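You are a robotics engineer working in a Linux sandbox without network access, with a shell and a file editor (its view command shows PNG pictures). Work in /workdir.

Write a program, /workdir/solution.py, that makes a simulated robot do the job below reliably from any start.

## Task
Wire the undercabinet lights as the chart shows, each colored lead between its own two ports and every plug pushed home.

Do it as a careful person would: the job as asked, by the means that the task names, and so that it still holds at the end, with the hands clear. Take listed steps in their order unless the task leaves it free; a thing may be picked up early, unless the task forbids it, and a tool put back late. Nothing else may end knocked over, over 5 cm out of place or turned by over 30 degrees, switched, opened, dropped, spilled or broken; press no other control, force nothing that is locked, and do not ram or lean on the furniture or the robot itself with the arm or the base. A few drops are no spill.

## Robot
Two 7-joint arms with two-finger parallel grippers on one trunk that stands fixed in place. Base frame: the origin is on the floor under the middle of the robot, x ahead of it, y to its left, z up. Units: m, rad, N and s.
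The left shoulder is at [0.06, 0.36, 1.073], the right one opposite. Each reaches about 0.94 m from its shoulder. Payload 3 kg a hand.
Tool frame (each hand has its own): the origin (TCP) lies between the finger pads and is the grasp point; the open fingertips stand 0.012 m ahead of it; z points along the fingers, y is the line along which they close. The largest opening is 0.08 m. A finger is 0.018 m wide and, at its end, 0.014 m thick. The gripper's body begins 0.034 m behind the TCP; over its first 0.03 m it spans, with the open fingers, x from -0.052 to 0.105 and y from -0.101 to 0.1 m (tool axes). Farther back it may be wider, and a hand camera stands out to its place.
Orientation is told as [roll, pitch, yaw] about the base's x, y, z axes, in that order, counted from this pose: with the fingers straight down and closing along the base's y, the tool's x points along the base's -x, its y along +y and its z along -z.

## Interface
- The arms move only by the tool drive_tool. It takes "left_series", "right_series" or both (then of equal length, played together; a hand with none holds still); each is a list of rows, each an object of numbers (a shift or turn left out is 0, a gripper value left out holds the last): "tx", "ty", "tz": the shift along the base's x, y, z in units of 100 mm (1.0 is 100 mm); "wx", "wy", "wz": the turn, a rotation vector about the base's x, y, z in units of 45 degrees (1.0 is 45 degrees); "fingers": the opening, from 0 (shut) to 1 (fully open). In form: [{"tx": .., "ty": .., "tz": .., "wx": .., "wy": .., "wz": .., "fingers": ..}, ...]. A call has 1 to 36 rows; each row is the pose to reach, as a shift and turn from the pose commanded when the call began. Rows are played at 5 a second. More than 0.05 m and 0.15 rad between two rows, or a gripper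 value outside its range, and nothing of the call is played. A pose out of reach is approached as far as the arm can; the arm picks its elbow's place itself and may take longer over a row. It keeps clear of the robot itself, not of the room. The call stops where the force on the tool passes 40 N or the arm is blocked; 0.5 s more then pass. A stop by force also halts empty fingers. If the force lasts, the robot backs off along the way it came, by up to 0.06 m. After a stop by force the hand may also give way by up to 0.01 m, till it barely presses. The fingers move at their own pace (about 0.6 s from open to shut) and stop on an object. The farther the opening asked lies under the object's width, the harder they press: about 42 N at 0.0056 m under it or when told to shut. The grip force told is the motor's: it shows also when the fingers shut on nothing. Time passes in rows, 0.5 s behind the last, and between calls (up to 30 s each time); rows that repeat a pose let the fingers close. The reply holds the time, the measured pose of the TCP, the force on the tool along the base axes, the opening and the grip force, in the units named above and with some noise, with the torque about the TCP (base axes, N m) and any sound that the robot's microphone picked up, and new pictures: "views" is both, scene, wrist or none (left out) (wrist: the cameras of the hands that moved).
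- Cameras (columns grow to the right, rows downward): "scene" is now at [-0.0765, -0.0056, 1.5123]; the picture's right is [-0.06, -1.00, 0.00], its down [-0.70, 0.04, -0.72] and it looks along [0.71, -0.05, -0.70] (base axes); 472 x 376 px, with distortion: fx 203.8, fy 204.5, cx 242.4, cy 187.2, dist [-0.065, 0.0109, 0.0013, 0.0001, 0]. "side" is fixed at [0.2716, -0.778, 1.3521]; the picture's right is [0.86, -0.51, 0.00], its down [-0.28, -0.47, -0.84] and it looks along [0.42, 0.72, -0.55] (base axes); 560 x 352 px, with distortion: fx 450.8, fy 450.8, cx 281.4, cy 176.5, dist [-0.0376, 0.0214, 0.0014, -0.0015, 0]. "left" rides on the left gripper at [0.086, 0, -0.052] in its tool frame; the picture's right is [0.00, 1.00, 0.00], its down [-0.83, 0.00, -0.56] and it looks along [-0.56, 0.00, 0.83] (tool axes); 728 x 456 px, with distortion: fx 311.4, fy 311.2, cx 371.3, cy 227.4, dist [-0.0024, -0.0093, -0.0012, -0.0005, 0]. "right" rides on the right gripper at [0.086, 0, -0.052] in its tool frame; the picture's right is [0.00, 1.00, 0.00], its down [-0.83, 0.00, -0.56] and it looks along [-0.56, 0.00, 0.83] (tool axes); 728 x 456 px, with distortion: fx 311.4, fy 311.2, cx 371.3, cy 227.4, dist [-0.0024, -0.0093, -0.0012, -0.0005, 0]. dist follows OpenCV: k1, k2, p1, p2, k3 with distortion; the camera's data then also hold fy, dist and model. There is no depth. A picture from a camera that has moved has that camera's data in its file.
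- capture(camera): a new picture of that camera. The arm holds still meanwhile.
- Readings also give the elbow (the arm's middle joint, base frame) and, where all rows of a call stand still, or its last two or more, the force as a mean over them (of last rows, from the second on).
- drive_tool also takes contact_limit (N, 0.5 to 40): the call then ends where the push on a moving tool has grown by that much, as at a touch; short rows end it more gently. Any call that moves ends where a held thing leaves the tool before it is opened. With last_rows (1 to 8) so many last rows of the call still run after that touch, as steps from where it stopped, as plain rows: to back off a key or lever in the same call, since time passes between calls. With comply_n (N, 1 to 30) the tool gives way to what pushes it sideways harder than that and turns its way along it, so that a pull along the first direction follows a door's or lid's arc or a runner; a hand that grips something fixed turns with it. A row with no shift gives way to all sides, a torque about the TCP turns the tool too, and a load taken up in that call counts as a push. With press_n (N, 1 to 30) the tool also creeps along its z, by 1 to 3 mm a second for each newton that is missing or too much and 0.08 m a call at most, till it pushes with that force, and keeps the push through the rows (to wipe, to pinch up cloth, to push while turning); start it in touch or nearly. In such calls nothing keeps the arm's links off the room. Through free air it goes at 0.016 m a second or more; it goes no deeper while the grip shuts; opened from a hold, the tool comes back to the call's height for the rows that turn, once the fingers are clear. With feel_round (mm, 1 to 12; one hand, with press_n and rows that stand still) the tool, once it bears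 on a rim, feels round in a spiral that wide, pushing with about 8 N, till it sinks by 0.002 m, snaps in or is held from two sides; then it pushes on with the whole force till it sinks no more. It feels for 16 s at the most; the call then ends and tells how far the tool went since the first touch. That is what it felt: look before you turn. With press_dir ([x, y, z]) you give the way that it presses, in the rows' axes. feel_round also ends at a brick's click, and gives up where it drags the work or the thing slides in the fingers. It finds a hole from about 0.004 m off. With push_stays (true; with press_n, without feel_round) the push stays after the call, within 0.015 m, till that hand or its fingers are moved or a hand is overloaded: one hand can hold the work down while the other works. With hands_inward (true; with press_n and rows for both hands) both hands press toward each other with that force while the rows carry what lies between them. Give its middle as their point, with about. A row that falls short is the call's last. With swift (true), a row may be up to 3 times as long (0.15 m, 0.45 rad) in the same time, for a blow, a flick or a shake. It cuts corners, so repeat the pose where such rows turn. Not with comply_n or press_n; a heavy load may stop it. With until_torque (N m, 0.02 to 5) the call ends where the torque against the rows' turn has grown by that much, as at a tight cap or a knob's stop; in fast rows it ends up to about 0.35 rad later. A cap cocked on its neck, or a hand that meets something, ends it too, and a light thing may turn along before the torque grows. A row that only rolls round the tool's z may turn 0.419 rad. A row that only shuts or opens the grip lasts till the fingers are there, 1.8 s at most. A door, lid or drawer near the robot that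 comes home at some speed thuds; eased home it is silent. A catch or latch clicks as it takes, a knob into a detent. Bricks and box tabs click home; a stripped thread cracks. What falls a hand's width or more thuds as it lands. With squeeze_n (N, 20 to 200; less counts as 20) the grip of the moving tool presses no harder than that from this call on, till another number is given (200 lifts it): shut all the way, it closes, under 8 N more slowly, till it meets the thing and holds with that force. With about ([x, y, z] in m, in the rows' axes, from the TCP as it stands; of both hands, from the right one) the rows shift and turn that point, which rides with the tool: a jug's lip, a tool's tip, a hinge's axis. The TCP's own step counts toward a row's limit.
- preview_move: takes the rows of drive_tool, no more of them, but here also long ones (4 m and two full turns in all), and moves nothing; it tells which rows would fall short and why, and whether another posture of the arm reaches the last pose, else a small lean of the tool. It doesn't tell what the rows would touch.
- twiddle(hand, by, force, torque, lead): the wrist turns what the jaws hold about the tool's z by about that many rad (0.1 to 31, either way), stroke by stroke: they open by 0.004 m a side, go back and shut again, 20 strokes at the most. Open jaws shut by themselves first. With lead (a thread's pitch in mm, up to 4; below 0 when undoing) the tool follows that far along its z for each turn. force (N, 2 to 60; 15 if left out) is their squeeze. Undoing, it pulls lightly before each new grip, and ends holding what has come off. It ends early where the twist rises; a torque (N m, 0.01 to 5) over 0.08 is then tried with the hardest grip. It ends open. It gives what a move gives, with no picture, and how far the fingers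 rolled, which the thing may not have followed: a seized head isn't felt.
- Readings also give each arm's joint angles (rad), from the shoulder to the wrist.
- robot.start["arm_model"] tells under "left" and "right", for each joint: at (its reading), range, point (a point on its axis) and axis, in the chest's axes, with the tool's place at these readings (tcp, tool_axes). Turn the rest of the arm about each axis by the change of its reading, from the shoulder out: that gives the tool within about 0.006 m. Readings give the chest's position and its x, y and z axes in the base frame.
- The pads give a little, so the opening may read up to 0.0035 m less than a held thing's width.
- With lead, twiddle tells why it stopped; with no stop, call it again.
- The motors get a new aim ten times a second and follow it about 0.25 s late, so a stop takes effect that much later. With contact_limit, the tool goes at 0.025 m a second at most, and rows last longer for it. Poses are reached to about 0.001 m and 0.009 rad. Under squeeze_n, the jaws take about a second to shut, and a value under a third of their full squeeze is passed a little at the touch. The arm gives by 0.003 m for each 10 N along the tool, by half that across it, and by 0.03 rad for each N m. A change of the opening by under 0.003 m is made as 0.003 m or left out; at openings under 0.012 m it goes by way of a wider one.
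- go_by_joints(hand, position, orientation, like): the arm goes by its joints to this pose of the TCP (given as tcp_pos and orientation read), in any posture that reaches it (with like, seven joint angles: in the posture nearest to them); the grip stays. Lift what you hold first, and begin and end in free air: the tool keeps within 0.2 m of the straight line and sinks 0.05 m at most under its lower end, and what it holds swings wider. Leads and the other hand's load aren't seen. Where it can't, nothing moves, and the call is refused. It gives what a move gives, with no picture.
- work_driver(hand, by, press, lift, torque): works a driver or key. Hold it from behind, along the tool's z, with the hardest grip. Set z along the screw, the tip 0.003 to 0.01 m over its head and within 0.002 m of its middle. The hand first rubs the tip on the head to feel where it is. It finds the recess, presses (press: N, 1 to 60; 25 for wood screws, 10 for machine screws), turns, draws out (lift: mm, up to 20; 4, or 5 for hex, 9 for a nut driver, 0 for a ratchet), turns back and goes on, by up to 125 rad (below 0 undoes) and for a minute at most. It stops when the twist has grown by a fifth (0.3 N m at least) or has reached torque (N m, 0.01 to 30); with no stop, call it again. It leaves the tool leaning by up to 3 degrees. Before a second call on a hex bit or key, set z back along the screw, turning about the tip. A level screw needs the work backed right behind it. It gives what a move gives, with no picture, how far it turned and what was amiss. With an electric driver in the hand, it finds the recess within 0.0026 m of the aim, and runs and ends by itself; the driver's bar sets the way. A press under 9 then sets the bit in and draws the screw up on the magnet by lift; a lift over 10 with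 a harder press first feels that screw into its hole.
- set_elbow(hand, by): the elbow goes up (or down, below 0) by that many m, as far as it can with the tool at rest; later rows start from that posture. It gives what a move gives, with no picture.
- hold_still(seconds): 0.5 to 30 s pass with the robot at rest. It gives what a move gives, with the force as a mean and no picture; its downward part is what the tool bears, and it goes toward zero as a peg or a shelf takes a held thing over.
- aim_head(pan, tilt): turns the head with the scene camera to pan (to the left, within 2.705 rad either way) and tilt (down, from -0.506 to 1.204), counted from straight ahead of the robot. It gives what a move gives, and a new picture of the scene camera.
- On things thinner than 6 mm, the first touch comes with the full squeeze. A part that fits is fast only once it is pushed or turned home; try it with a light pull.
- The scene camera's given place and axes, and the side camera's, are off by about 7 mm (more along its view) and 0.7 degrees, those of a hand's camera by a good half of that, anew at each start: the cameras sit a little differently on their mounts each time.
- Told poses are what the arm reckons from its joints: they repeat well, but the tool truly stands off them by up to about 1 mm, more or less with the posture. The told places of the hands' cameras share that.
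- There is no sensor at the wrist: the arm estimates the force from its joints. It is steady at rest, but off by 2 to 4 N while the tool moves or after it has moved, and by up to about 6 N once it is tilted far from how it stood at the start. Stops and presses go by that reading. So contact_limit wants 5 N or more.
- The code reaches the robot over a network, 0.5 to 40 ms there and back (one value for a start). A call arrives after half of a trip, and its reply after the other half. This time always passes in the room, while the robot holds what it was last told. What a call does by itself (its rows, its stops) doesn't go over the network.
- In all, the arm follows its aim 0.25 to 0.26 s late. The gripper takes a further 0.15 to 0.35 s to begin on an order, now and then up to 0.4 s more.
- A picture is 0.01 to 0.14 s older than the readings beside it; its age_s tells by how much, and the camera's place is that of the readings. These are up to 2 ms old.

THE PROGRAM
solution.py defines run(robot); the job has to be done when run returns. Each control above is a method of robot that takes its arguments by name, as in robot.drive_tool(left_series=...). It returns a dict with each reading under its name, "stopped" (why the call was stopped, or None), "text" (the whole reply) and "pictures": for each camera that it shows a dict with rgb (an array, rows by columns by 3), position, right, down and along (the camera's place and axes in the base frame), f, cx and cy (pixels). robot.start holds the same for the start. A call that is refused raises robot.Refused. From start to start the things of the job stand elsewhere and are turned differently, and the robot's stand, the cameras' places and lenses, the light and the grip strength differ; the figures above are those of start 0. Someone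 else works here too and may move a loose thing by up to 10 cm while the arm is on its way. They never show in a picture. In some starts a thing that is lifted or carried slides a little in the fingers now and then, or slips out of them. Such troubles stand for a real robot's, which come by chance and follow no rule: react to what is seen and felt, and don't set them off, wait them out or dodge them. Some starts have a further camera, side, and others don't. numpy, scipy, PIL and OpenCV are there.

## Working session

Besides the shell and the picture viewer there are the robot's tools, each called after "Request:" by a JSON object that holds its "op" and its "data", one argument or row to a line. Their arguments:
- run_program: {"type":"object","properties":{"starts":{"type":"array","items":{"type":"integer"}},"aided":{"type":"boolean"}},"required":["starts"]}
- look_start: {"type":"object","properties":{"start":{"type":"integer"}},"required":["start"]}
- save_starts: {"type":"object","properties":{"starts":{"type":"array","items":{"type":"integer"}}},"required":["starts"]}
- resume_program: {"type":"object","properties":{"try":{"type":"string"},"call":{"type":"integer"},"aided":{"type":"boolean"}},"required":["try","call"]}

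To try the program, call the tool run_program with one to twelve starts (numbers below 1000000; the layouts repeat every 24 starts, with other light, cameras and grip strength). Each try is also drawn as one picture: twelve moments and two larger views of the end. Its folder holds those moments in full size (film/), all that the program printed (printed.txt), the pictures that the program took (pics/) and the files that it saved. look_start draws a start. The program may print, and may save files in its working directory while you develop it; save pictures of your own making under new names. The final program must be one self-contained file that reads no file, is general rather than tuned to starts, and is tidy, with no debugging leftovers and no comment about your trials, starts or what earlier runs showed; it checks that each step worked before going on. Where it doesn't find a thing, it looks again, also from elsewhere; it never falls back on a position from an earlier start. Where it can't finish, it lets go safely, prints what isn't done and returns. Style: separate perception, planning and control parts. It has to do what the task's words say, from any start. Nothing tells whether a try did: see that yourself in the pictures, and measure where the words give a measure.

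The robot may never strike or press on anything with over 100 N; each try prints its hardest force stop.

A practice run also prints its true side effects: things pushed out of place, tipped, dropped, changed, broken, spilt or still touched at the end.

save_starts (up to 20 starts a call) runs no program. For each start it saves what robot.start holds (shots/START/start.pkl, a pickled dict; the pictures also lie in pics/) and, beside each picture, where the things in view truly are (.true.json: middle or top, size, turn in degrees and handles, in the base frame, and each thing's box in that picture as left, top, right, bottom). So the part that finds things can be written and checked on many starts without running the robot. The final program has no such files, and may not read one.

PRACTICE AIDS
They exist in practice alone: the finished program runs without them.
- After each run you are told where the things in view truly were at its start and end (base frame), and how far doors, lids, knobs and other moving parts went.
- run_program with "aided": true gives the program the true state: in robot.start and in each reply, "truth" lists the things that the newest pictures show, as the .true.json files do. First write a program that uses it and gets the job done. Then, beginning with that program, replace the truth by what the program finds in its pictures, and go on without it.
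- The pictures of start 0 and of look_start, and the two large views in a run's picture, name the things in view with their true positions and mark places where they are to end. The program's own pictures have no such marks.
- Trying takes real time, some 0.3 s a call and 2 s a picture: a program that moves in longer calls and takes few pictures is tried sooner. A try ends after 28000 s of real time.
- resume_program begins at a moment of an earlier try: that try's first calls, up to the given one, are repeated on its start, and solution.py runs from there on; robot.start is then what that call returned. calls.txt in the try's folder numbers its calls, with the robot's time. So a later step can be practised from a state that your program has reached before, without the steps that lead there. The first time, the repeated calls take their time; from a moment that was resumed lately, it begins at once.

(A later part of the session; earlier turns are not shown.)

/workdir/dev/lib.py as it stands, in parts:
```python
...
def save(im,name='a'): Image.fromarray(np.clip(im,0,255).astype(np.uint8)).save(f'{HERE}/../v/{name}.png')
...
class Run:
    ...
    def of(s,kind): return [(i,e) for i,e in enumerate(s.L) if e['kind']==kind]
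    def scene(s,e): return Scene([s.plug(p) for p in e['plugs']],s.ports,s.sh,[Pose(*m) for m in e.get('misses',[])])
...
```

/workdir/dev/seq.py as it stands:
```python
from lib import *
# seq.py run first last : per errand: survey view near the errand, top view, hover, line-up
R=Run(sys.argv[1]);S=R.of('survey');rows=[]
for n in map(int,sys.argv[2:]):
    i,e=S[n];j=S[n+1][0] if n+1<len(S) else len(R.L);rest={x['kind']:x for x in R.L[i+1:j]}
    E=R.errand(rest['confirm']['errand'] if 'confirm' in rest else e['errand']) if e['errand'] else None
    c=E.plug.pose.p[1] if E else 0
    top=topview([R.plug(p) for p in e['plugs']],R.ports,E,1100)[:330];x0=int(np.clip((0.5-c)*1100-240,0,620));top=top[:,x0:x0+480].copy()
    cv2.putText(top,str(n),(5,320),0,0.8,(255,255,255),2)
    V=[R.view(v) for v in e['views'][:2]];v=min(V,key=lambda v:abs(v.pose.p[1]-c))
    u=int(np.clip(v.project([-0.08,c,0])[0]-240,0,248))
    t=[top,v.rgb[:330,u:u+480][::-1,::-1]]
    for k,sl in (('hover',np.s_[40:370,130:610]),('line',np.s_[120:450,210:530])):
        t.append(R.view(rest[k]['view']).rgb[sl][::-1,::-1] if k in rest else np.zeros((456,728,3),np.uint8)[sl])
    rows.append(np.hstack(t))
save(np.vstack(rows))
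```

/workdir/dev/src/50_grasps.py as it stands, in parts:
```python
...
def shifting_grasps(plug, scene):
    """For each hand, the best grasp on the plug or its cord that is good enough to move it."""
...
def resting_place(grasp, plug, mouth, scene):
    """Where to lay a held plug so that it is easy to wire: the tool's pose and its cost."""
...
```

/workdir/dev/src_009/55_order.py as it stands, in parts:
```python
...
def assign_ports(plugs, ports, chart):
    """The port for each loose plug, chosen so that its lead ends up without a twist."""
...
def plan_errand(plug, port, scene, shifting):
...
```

View /workdir/v/a.png

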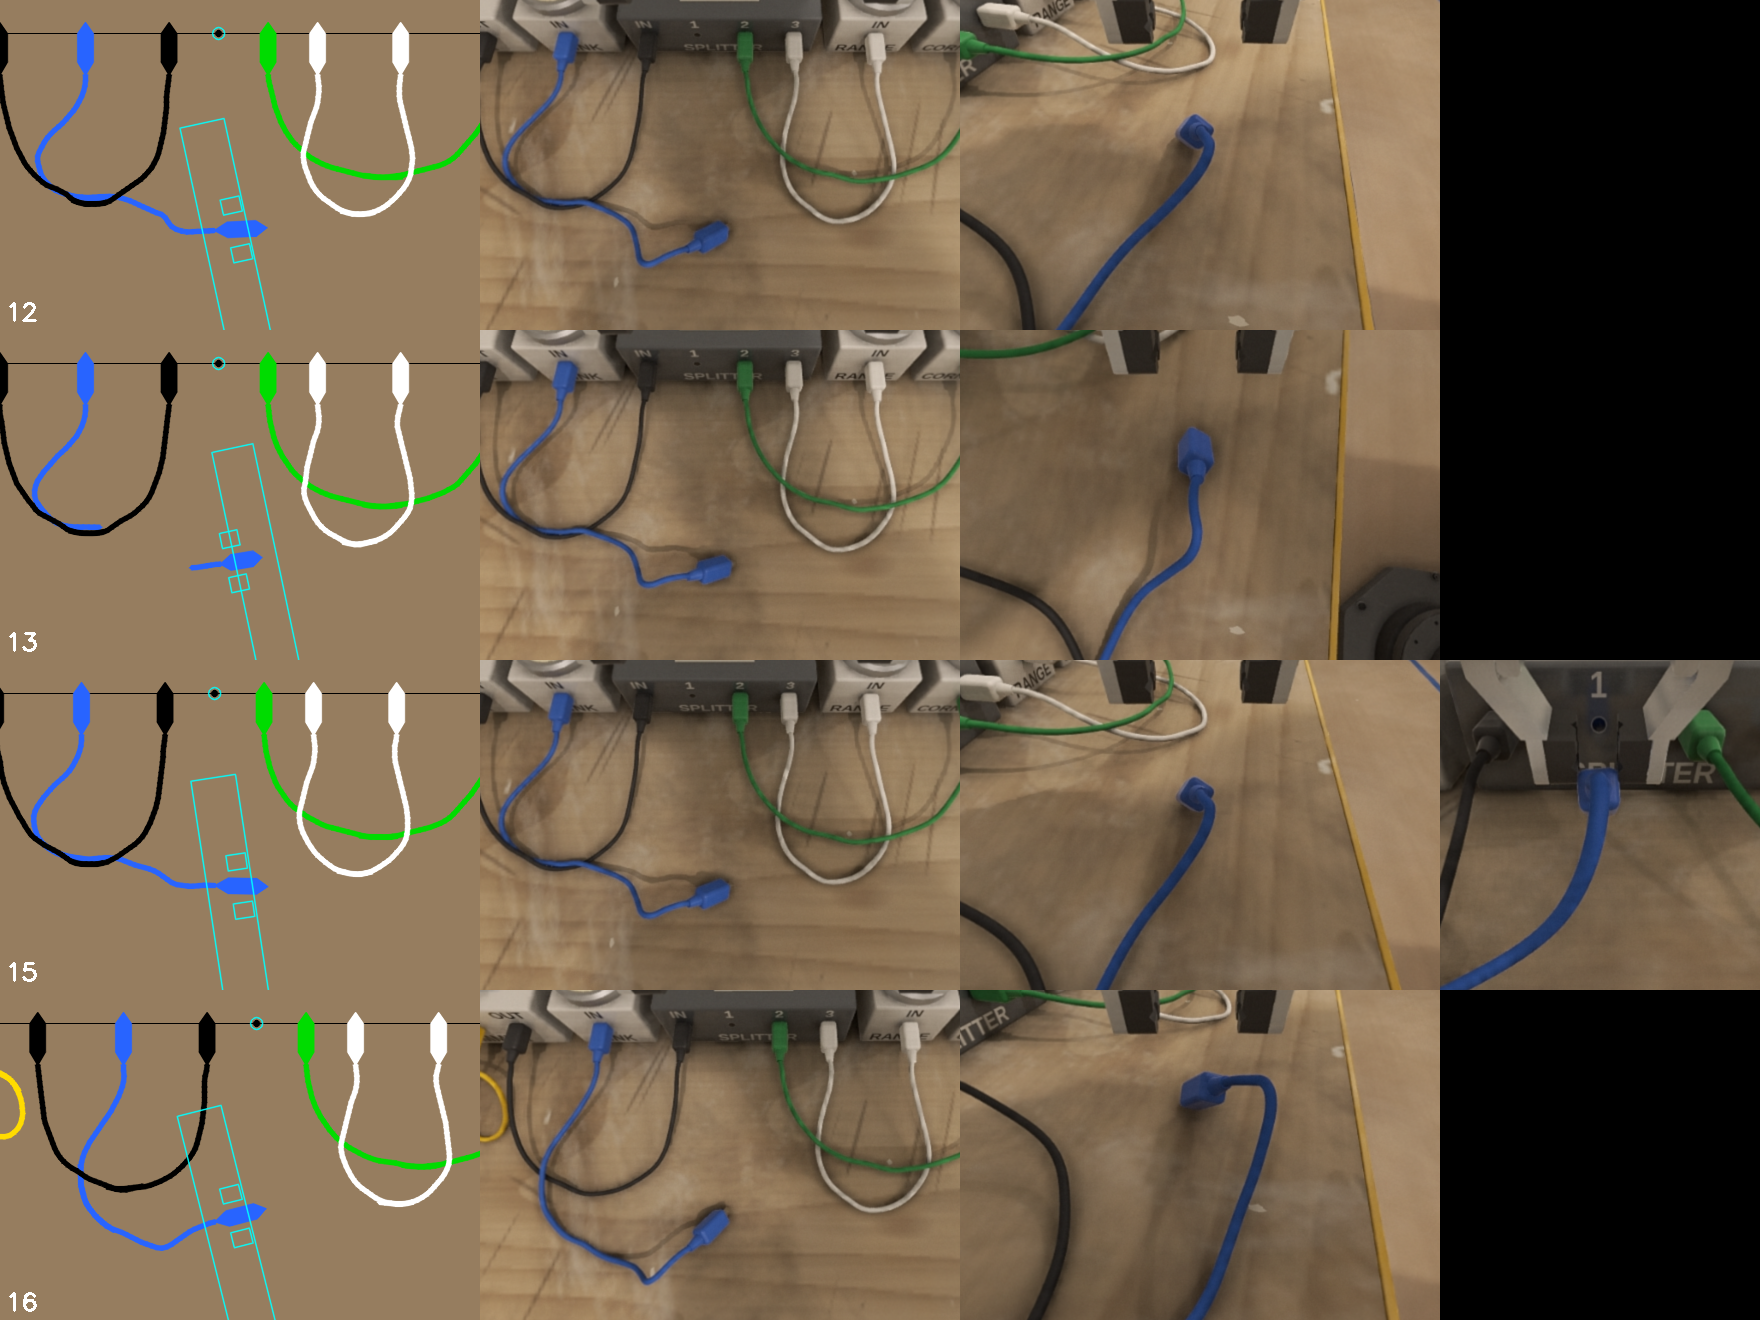

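```bash
cd /workdir/dev; python3 seq.py 011_start15 12 13; cp ../v/a.png /tmp/1.png; python3 seq.py 011_start11 11; cp ../v/a.png /tmp/2.png;  python3 seq.py 011_start6 12; python3 -c "
from PIL import Image;import numpy as np
Image.fromarray(np.vstack([np.array(Image.open(f)) for f in ('/tmp/1.png','/tmp/2.png','../v/a.png')])).save('../v/a.png')"; grep -A14 'SURVEY 1[23]' ../runs/011_start15/log.txt | grep -v "views': 'wrist'\|capture\|^SURVEY" | cut -c1-150;  grep -A14 'SURVEY 11' ../runs/011_start11/log.txt | grep -v "views': 'wrist'\|capture\|^SURVEY" | cut -c1-170; grep -A10 'SURVEY 12' ../runs/011_start6/log.txt | grep -v "views': 'wrist'\|capture\|^SURVEY" | cut -c1-150
```

```text
  #177 drive_tool t 373.8 [('r', 11), ('l', 11)]   
 confirm cpu 0.1 yellow->1 left WIRE cost 6.52 plug [-97.4, 362.1, 7.0] h66 r-0 open 30 tilt 18 tw -10 grip [-4.2, -0.0, 10.2]
  #179 drive_tool t 374.8 [('l', 1)]  ([0.6945, 0.3236, 0.7891], [0.0, 1.0, -1.0], 0.0306)  
  #180 drive_tool t 377.0 [('l', 8)] {'contact_limit': 10.0} ([0.7022, 0.3316, 0.7582], [2.0, -2.0, 5.0], 0.0312)  
  #181 drive_tool t 378.1 [('l', 1)]  ([0.7032, 0.3313, 0.7595], [6.0, -3.0, 4.0], 0.013)  
  #182 drive_tool t 385.7 [('l', 10)] {'contact_limit': 14.0} ([0.7433, 0.2552, 0.7872], [-1.0, -1.0, -0.0], 0.0128)  
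 PIN 4.0
  #184 drive_tool t 387.2 [('l', 8)] {'contact_limit': 12.0} ([0.755, 0.2537, 0.7826], [0.0, -0.0, -3.0], 0.0128) stopped in row 5 (left hand): the fo
  #185 drive_tool t 404.4 [('l', 2)] {'press_n': 20.0, 'feel_round': 7.0, 'press_dir': [0.9999991354317862, -0.0013149660376612882, 0.0]} ([0.7616, 0.
  #186 drive_tool t 406.0 [('l', 7)] {'contact_limit': 40.0} ([0.7707, 0.2553, 0.7803], [-1.0, 1.0, 0.0], 0.0132) stopped in row 6 (left hand): the fo
  #187 drive_tool t 406.7 [('l', 1)] {'contact_limit': 5.0} ([0.7708, 0.2549, 0.7797], [0.0, 1.0, -4.0], 0.013)  
  #188 drive_tool t 407.4 [('l', 1)] {'contact_limit': 10.0} ([0.7708, 0.2549, 0.7797], [0.0, 0.0, -5.0], 0.013)  
--
  #196 drive_tool t 423.5 [('r', 7), ('l', 7)]   
 confirm cpu 0.1 yellow->1 left WIRE cost 0.43 plug [-20.3, 277.1, 24.9] h8 r7 open 27 tilt 18 tw 0 grip [-4.2, 0.0, 9.7]
  #198 drive_tool t 424.4 [('l', 1)]  ([0.7578, 0.2497, 0.8043], [-1.0, -2.0, -0.0], 0.027)  
  #199 drive_tool t 426.3 [('l', 7)] {'contact_limit': 10.0} ([0.7725, 0.252, 0.7715], [-0.0, 0.0, -2.0], 0.027)  
  #200 drive_tool t 427.5 [('l', 1)]  ([0.7722, 0.2506, 0.7721], [-3.0, -2.0, -1.0], 0.0132)  
  #201 drive_tool t 432.0 [('l', 6)] {'contact_limit': 14.0} ([0.7416, 0.2537, 0.7827], [-0.0, -1.0, -0.0], 0.0132)  
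 PIN 6.8
  #203 drive_tool t 434.2 [('l', 8)] {'contact_limit': 12.0} ([0.7731, 0.2545, 0.776], [-10.0, 0.0, 2.0], 0.0132)  
  #204 drive_tool t 435.5 [('l', 4)] {'contact_limit': 33.0} ([0.7762, 0.2548, 0.7736], [-36.0, 2.0, 6.0], 0.0136)  
  #205 drive_tool t 452.2 [('l', 2)] {'press_n': 20.0, 'feel_round': 7.0, 'press_dir': [0.9999991354317862, -0.0013149660376612882, 0.0]} ([0.7755, 0.
  #206 drive_tool t 453.6 [('l', 4)] {'contact_limit': 40.0} ([0.7779, 0.2545, 0.7714], [1.0, 1.0, -2.0], 0.0134) stopped in row 4 (left hand): the fo
  #207 drive_tool t 454.3 [('l', 1)] {'contact_limit': 5.0} ([0.7782, 0.2562, 0.774], [1.0, 1.0, -3.0], 0.0134)  
  #164 drive_tool t 335.6 [('l', 7), ('r', 7)]   
 confirm cpu 0.1 green->11 right WIRE cost 0.97 plug [-57.1, -311.9, 7.0] h-48 r-0 open 34 tilt 24 tw 20 grip [-3.6, 0.0, 11.3]
  #166 drive_tool t 337.0 [('r', 3)]  ([0.7253, -0.4184, 0.7891], [0.0, 0.0, 1.0], 0.0342)  
  #167 drive_tool t 338.9 [('r', 7)] {'contact_limit': 10.0} ([0.7382, -0.4253, 0.7568], [-1.0, 1.0, 2.0], 0.0342)  
  #168 drive_tool t 339.8 [('r', 1)]  ([0.7382, -0.4252, 0.757], [-0.0, 1.0, 2.0], 0.0131)  
  #169 drive_tool t 345.1 [('r', 7)] {'contact_limit': 14.0} ([0.742, -0.4554, 0.7849], [0.0, 1.0, 2.0], 0.0131)  
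 PIN -4.2
  #171 drive_tool t 347.1 [('r', 7)] {'contact_limit': 12.0} ([0.7668, -0.4565, 0.7874], [-0.0, 1.0, -0.0], 0.0131) stopped in row 7 (right hand): the force on the tool c
  #172 drive_tool t 364.5 [('r', 2)] {'press_n': 20.0, 'feel_round': 7.0, 'press_dir': [0.9999975135714497, -0.0022299889950698486, 0.0]} ([0.7724, -0.4562, 0.7873], [-8.
  #173 drive_tool t 365.7 [('r', 4)] {'contact_limit': 40.0} ([0.7749, -0.4566, 0.7875], [-9.0, 3.0, 3.0], 0.0131) stopped in row 4 (right hand): the force on the tool pa
  #174 drive_tool t 366.4 [('r', 1)] {'contact_limit': 5.0} ([0.7747, -0.4566, 0.787], [-4.0, 2.0, 1.0], 0.0131)  
  #175 drive_tool t 367.7 [('r', 3)] {'contact_limit': 10.0} ([0.7746, -0.4565, 0.7868], [-1.0, 1.0, 1.0], 0.0131) stopped in row 3 (right hand): the force on the tool ch
  #178 drive_tool t 376.9 [('r', 7), ('l', 7)]   
 confirm cpu 0.1 red->0 left WIRE cost 6.44 plug [-51.0, 209.2, 7.0] h-21 r-0 open 27 tilt 18 tw 0 grip [-4.2, 0.0, 10.2]
  #180 drive_tool t 377.8 [('l', 1)]  ([0.7339, 0.1045, 0.7895], [1.0, 0.0, 1.0], 0.0272)  
  #181 drive_tool t 379.8 [('l', 7)] {'contact_limit': 10.0} ([0.7447, 0.1003, 0.7582], [0.0, 1.0, 8.0], 0.0272)  
  #182 drive_tool t 380.9 [('l', 1)]  ([0.7443, 0.1001, 0.7582], [1.0, 2.0, 8.0], 0.0133)  
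  #183 drive_tool t 383.1 [('l', 7)] {'contact_limit': 14.0} ([0.7396, 0.0996, 0.7785], [-1.0, 0.0, -2.0], 0.0131) stopped in row 2 (left hand): the f
  #184 drive_tool t 386.5 [('l', 5)] {'contact_limit': 14.0} ([0.7442, 0.1013, 0.7966], [2.0, 2.0, 1.0], 0.013) stopped in row 5 (left hand): the forc
  #185 drive_tool t 387.9 [('l', 1)] {'contact_limit': 14.0} ([0.7443, 0.1211, 0.7966], [1.0, -0.0, 1.0], 0.013)  
  #186 drive_tool t 390.0 [('l', 9)] {'contact_limit': 8.0} ([0.745, 0.121, 0.7723], [2.0, 1.0, 2.0], 0.013) stopped in row 8 (left hand): the force o
```

View /workdir/v/a.png

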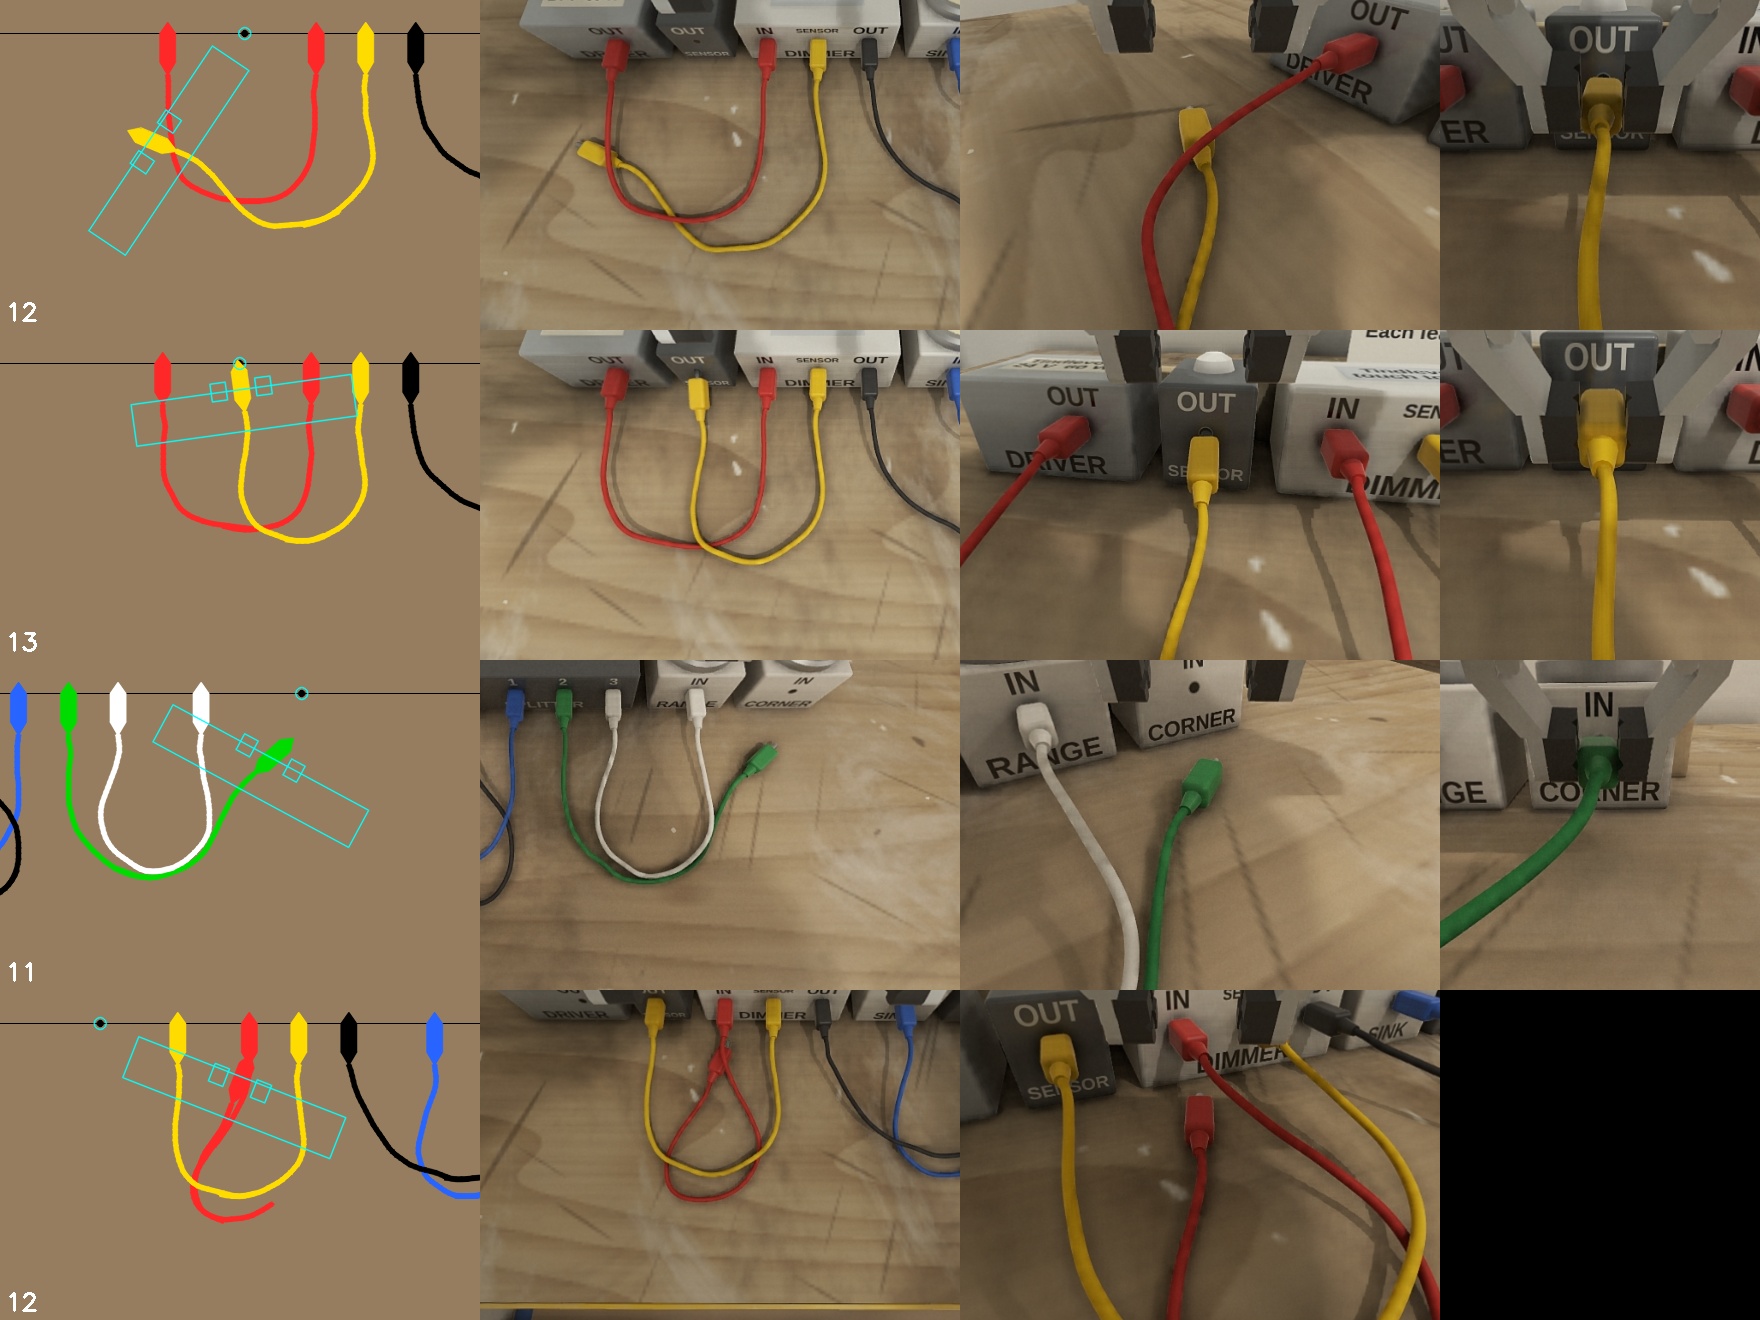

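```bash
cd /workdir/dev; grep -A6 -m1 'PUSH FAILED' ../runs/011_start15/log.txt | cut -c1-200;  grep -A6 -m1 'PUSH FAILED' ../runs/011_start11/log.txt | cut -c1-200; cat > t29.py <<'EOF'
from lib import *
for a in sys.argv[1:]:
    name,n=a.split(':');R=Run(name);e=R.of('survey')[int(n)][1];sc=R.scene(e);T=assign_ports(sc.plugs,R.ports,R.chart)
    for plug,port in T.items():
        print(a,plug.colour,port,'wire %.1f'%plan_errand(plug,port,sc,False).cost,'cordlen',len(plug.cord),end=' | ')
        for g in shifting_grasps(plug,sc):
            if g.cost<100: r,c=resting_place(g,plug,R.ports[port],sc);print(g.side,'tail %.0f grasp %.1f rest %.1f'%(g.tail*1000,g.cost,c),((r@g.grip).p[:2]*1000).round(),end=' | ')
        print()
EOF
python3 t29.py 011_start15:12 011_start6:12 011_start17:12 011_start17:13 011_start17:14 011_start17:15 011_start16:10 011_start8:12; python3 seq.py 011_start17 12 13 14 15
```

```text
 PUSH FAILED [-23.9, 278.6, 31.1] h0 r-1
  #189 drive_tool t 408.5 [('l', 7)] {'contact_limit': 14.0} ([0.7693, 0.2548, 0.7813], [-4.0, 0.0, -0.0], 0.013) stopped in row 1 (left hand): the force on the tool changed by as much as was asked; t
  #190 drive_tool t 409.5 [('l', 1)] {'contact_limit': 14.0} ([0.7682, 0.255, 0.7807], [-3.0, 0.0, -2.0], 0.013) stopped in row 1 (left hand): the force on the tool changed by as much as was asked; th
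  #191 drive_tool t 410.5 [('l', 5)] {'contact_limit': 8.0} ([0.7681, 0.2549, 0.7805], [-2.0, 0.0, -2.0], 0.013) stopped in row 2 (left hand): the force on the tool changed by as much as was asked; th
  #192 drive_tool t 411.8 [('l', 2)]  ([0.769, 0.2548, 0.7806], [-0.0, 0.0, -2.0], 0.024)  
  #193 drive_tool t 415.5 [('l', 3)] {'contact_limit': 14.0} ([0.7449, 0.2557, 0.8565], [0.0, 0.0, -2.0], 0.024)  
  #194 drive_tool t 417.6 [('l', 8), ('r', 8)] {'views': 'wrist'}  
 PUSH FAILED [-18.2, -337.7, 32.7] h0 r0
  #176 drive_tool t 368.7 [('r', 7)] {'contact_limit': 14.0} ([0.7722, -0.4562, 0.7874], [-6.0, 2.0, 2.0], 0.0131) stopped in row 1 (right hand): the force on the tool changed by as much as was asked;
  #177 drive_tool t 370.2 [('r', 1)] {'contact_limit': 14.0} ([0.7504, -0.4499, 0.7865], [1.0, -0.0, -0.0], 0.0131)  
  #178 drive_tool t 372.0 [('r', 6)] {'contact_limit': 8.0} ([0.7504, -0.4497, 0.7587], [-0.0, 0.0, 4.0], 0.0131)  
  #179 drive_tool t 373.3 [('r', 2)]  ([0.7502, -0.4495, 0.7584], [-0.0, 1.0, 1.0], 0.0241)  
  #180 drive_tool t 377.9 [('r', 4)] {'contact_limit': 14.0} ([0.7082, -0.45, 0.8514], [0.0, 0.0, -1.0], 0.0241)  
  #181 drive_tool t 380.6 [('l', 10), ('r', 10)] {'views': 'wrist'}  
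011_start15:12 yellow 1 wire 6.5 cordlen 36 | left tail 125 grasp 4.5 rest 9.7 [-95. 272.] | right tail 125 grasp 4.9 rest 9.9 [-95. 272.] | 
011_start6:12 red 0 wire 6.4 cordlen 36 | left tail 0 grasp 6.3 rest 0.4 [-110.  329.] | right tail 0 grasp 6.8 rest 0.6 [-170.  299.] | 
011_start17:12 red 0 wire 7.6 cordlen 36 | left tail 95 grasp 2.8 rest 1.9 [-140.  326.] | right tail 95 grasp 2.8 rest 1.9 [-140.  326.] | 
011_start17:13 red 0 wire 1000.0 cordlen 17 | left tail 0 grasp 6.1 rest 2.3 [-125.  327.] | right tail 0 grasp 6.1 rest 2.5 [-170.  282.] | 
011_start17:14 red 0 wire 6.6 cordlen 20 | left tail 0 grasp 6.4 rest 0.4 [-110.  321.] | right tail 0 grasp 6.4 rest 0.7 [-140.  321.] | 
011_start17:15 red 0 wire 6.4 cordlen 21 | left tail 55 grasp 1.8 rest 1.5 [-95. 342.] | right tail 55 grasp 1.8 rest 1.7 [-95. 342.] | 
011_start16:10 yellow 3 wire 4.1 cordlen 21 | left tail 0 grasp 3.9 rest 0.8 [-155.  142.] | right tail 85 grasp 2.9 rest 6.2 [-140.  397.] | 
011_start16:10 blue 7 wire 6.5 cordlen 36 | left tail 15 grasp 1.2 rest 0.6 [-155.  -98.] | right tail 15 grasp 1.0 rest 0.5 [-155.  -98.] | 
011_start8:12 black 6 wire 1000.0 cordlen 32 | left tail 125 grasp 3.4 rest 5.1 [-110.  -47.] | right tail 125 grasp 3.4 rest 5.1 [-110.  -47.] | 
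```

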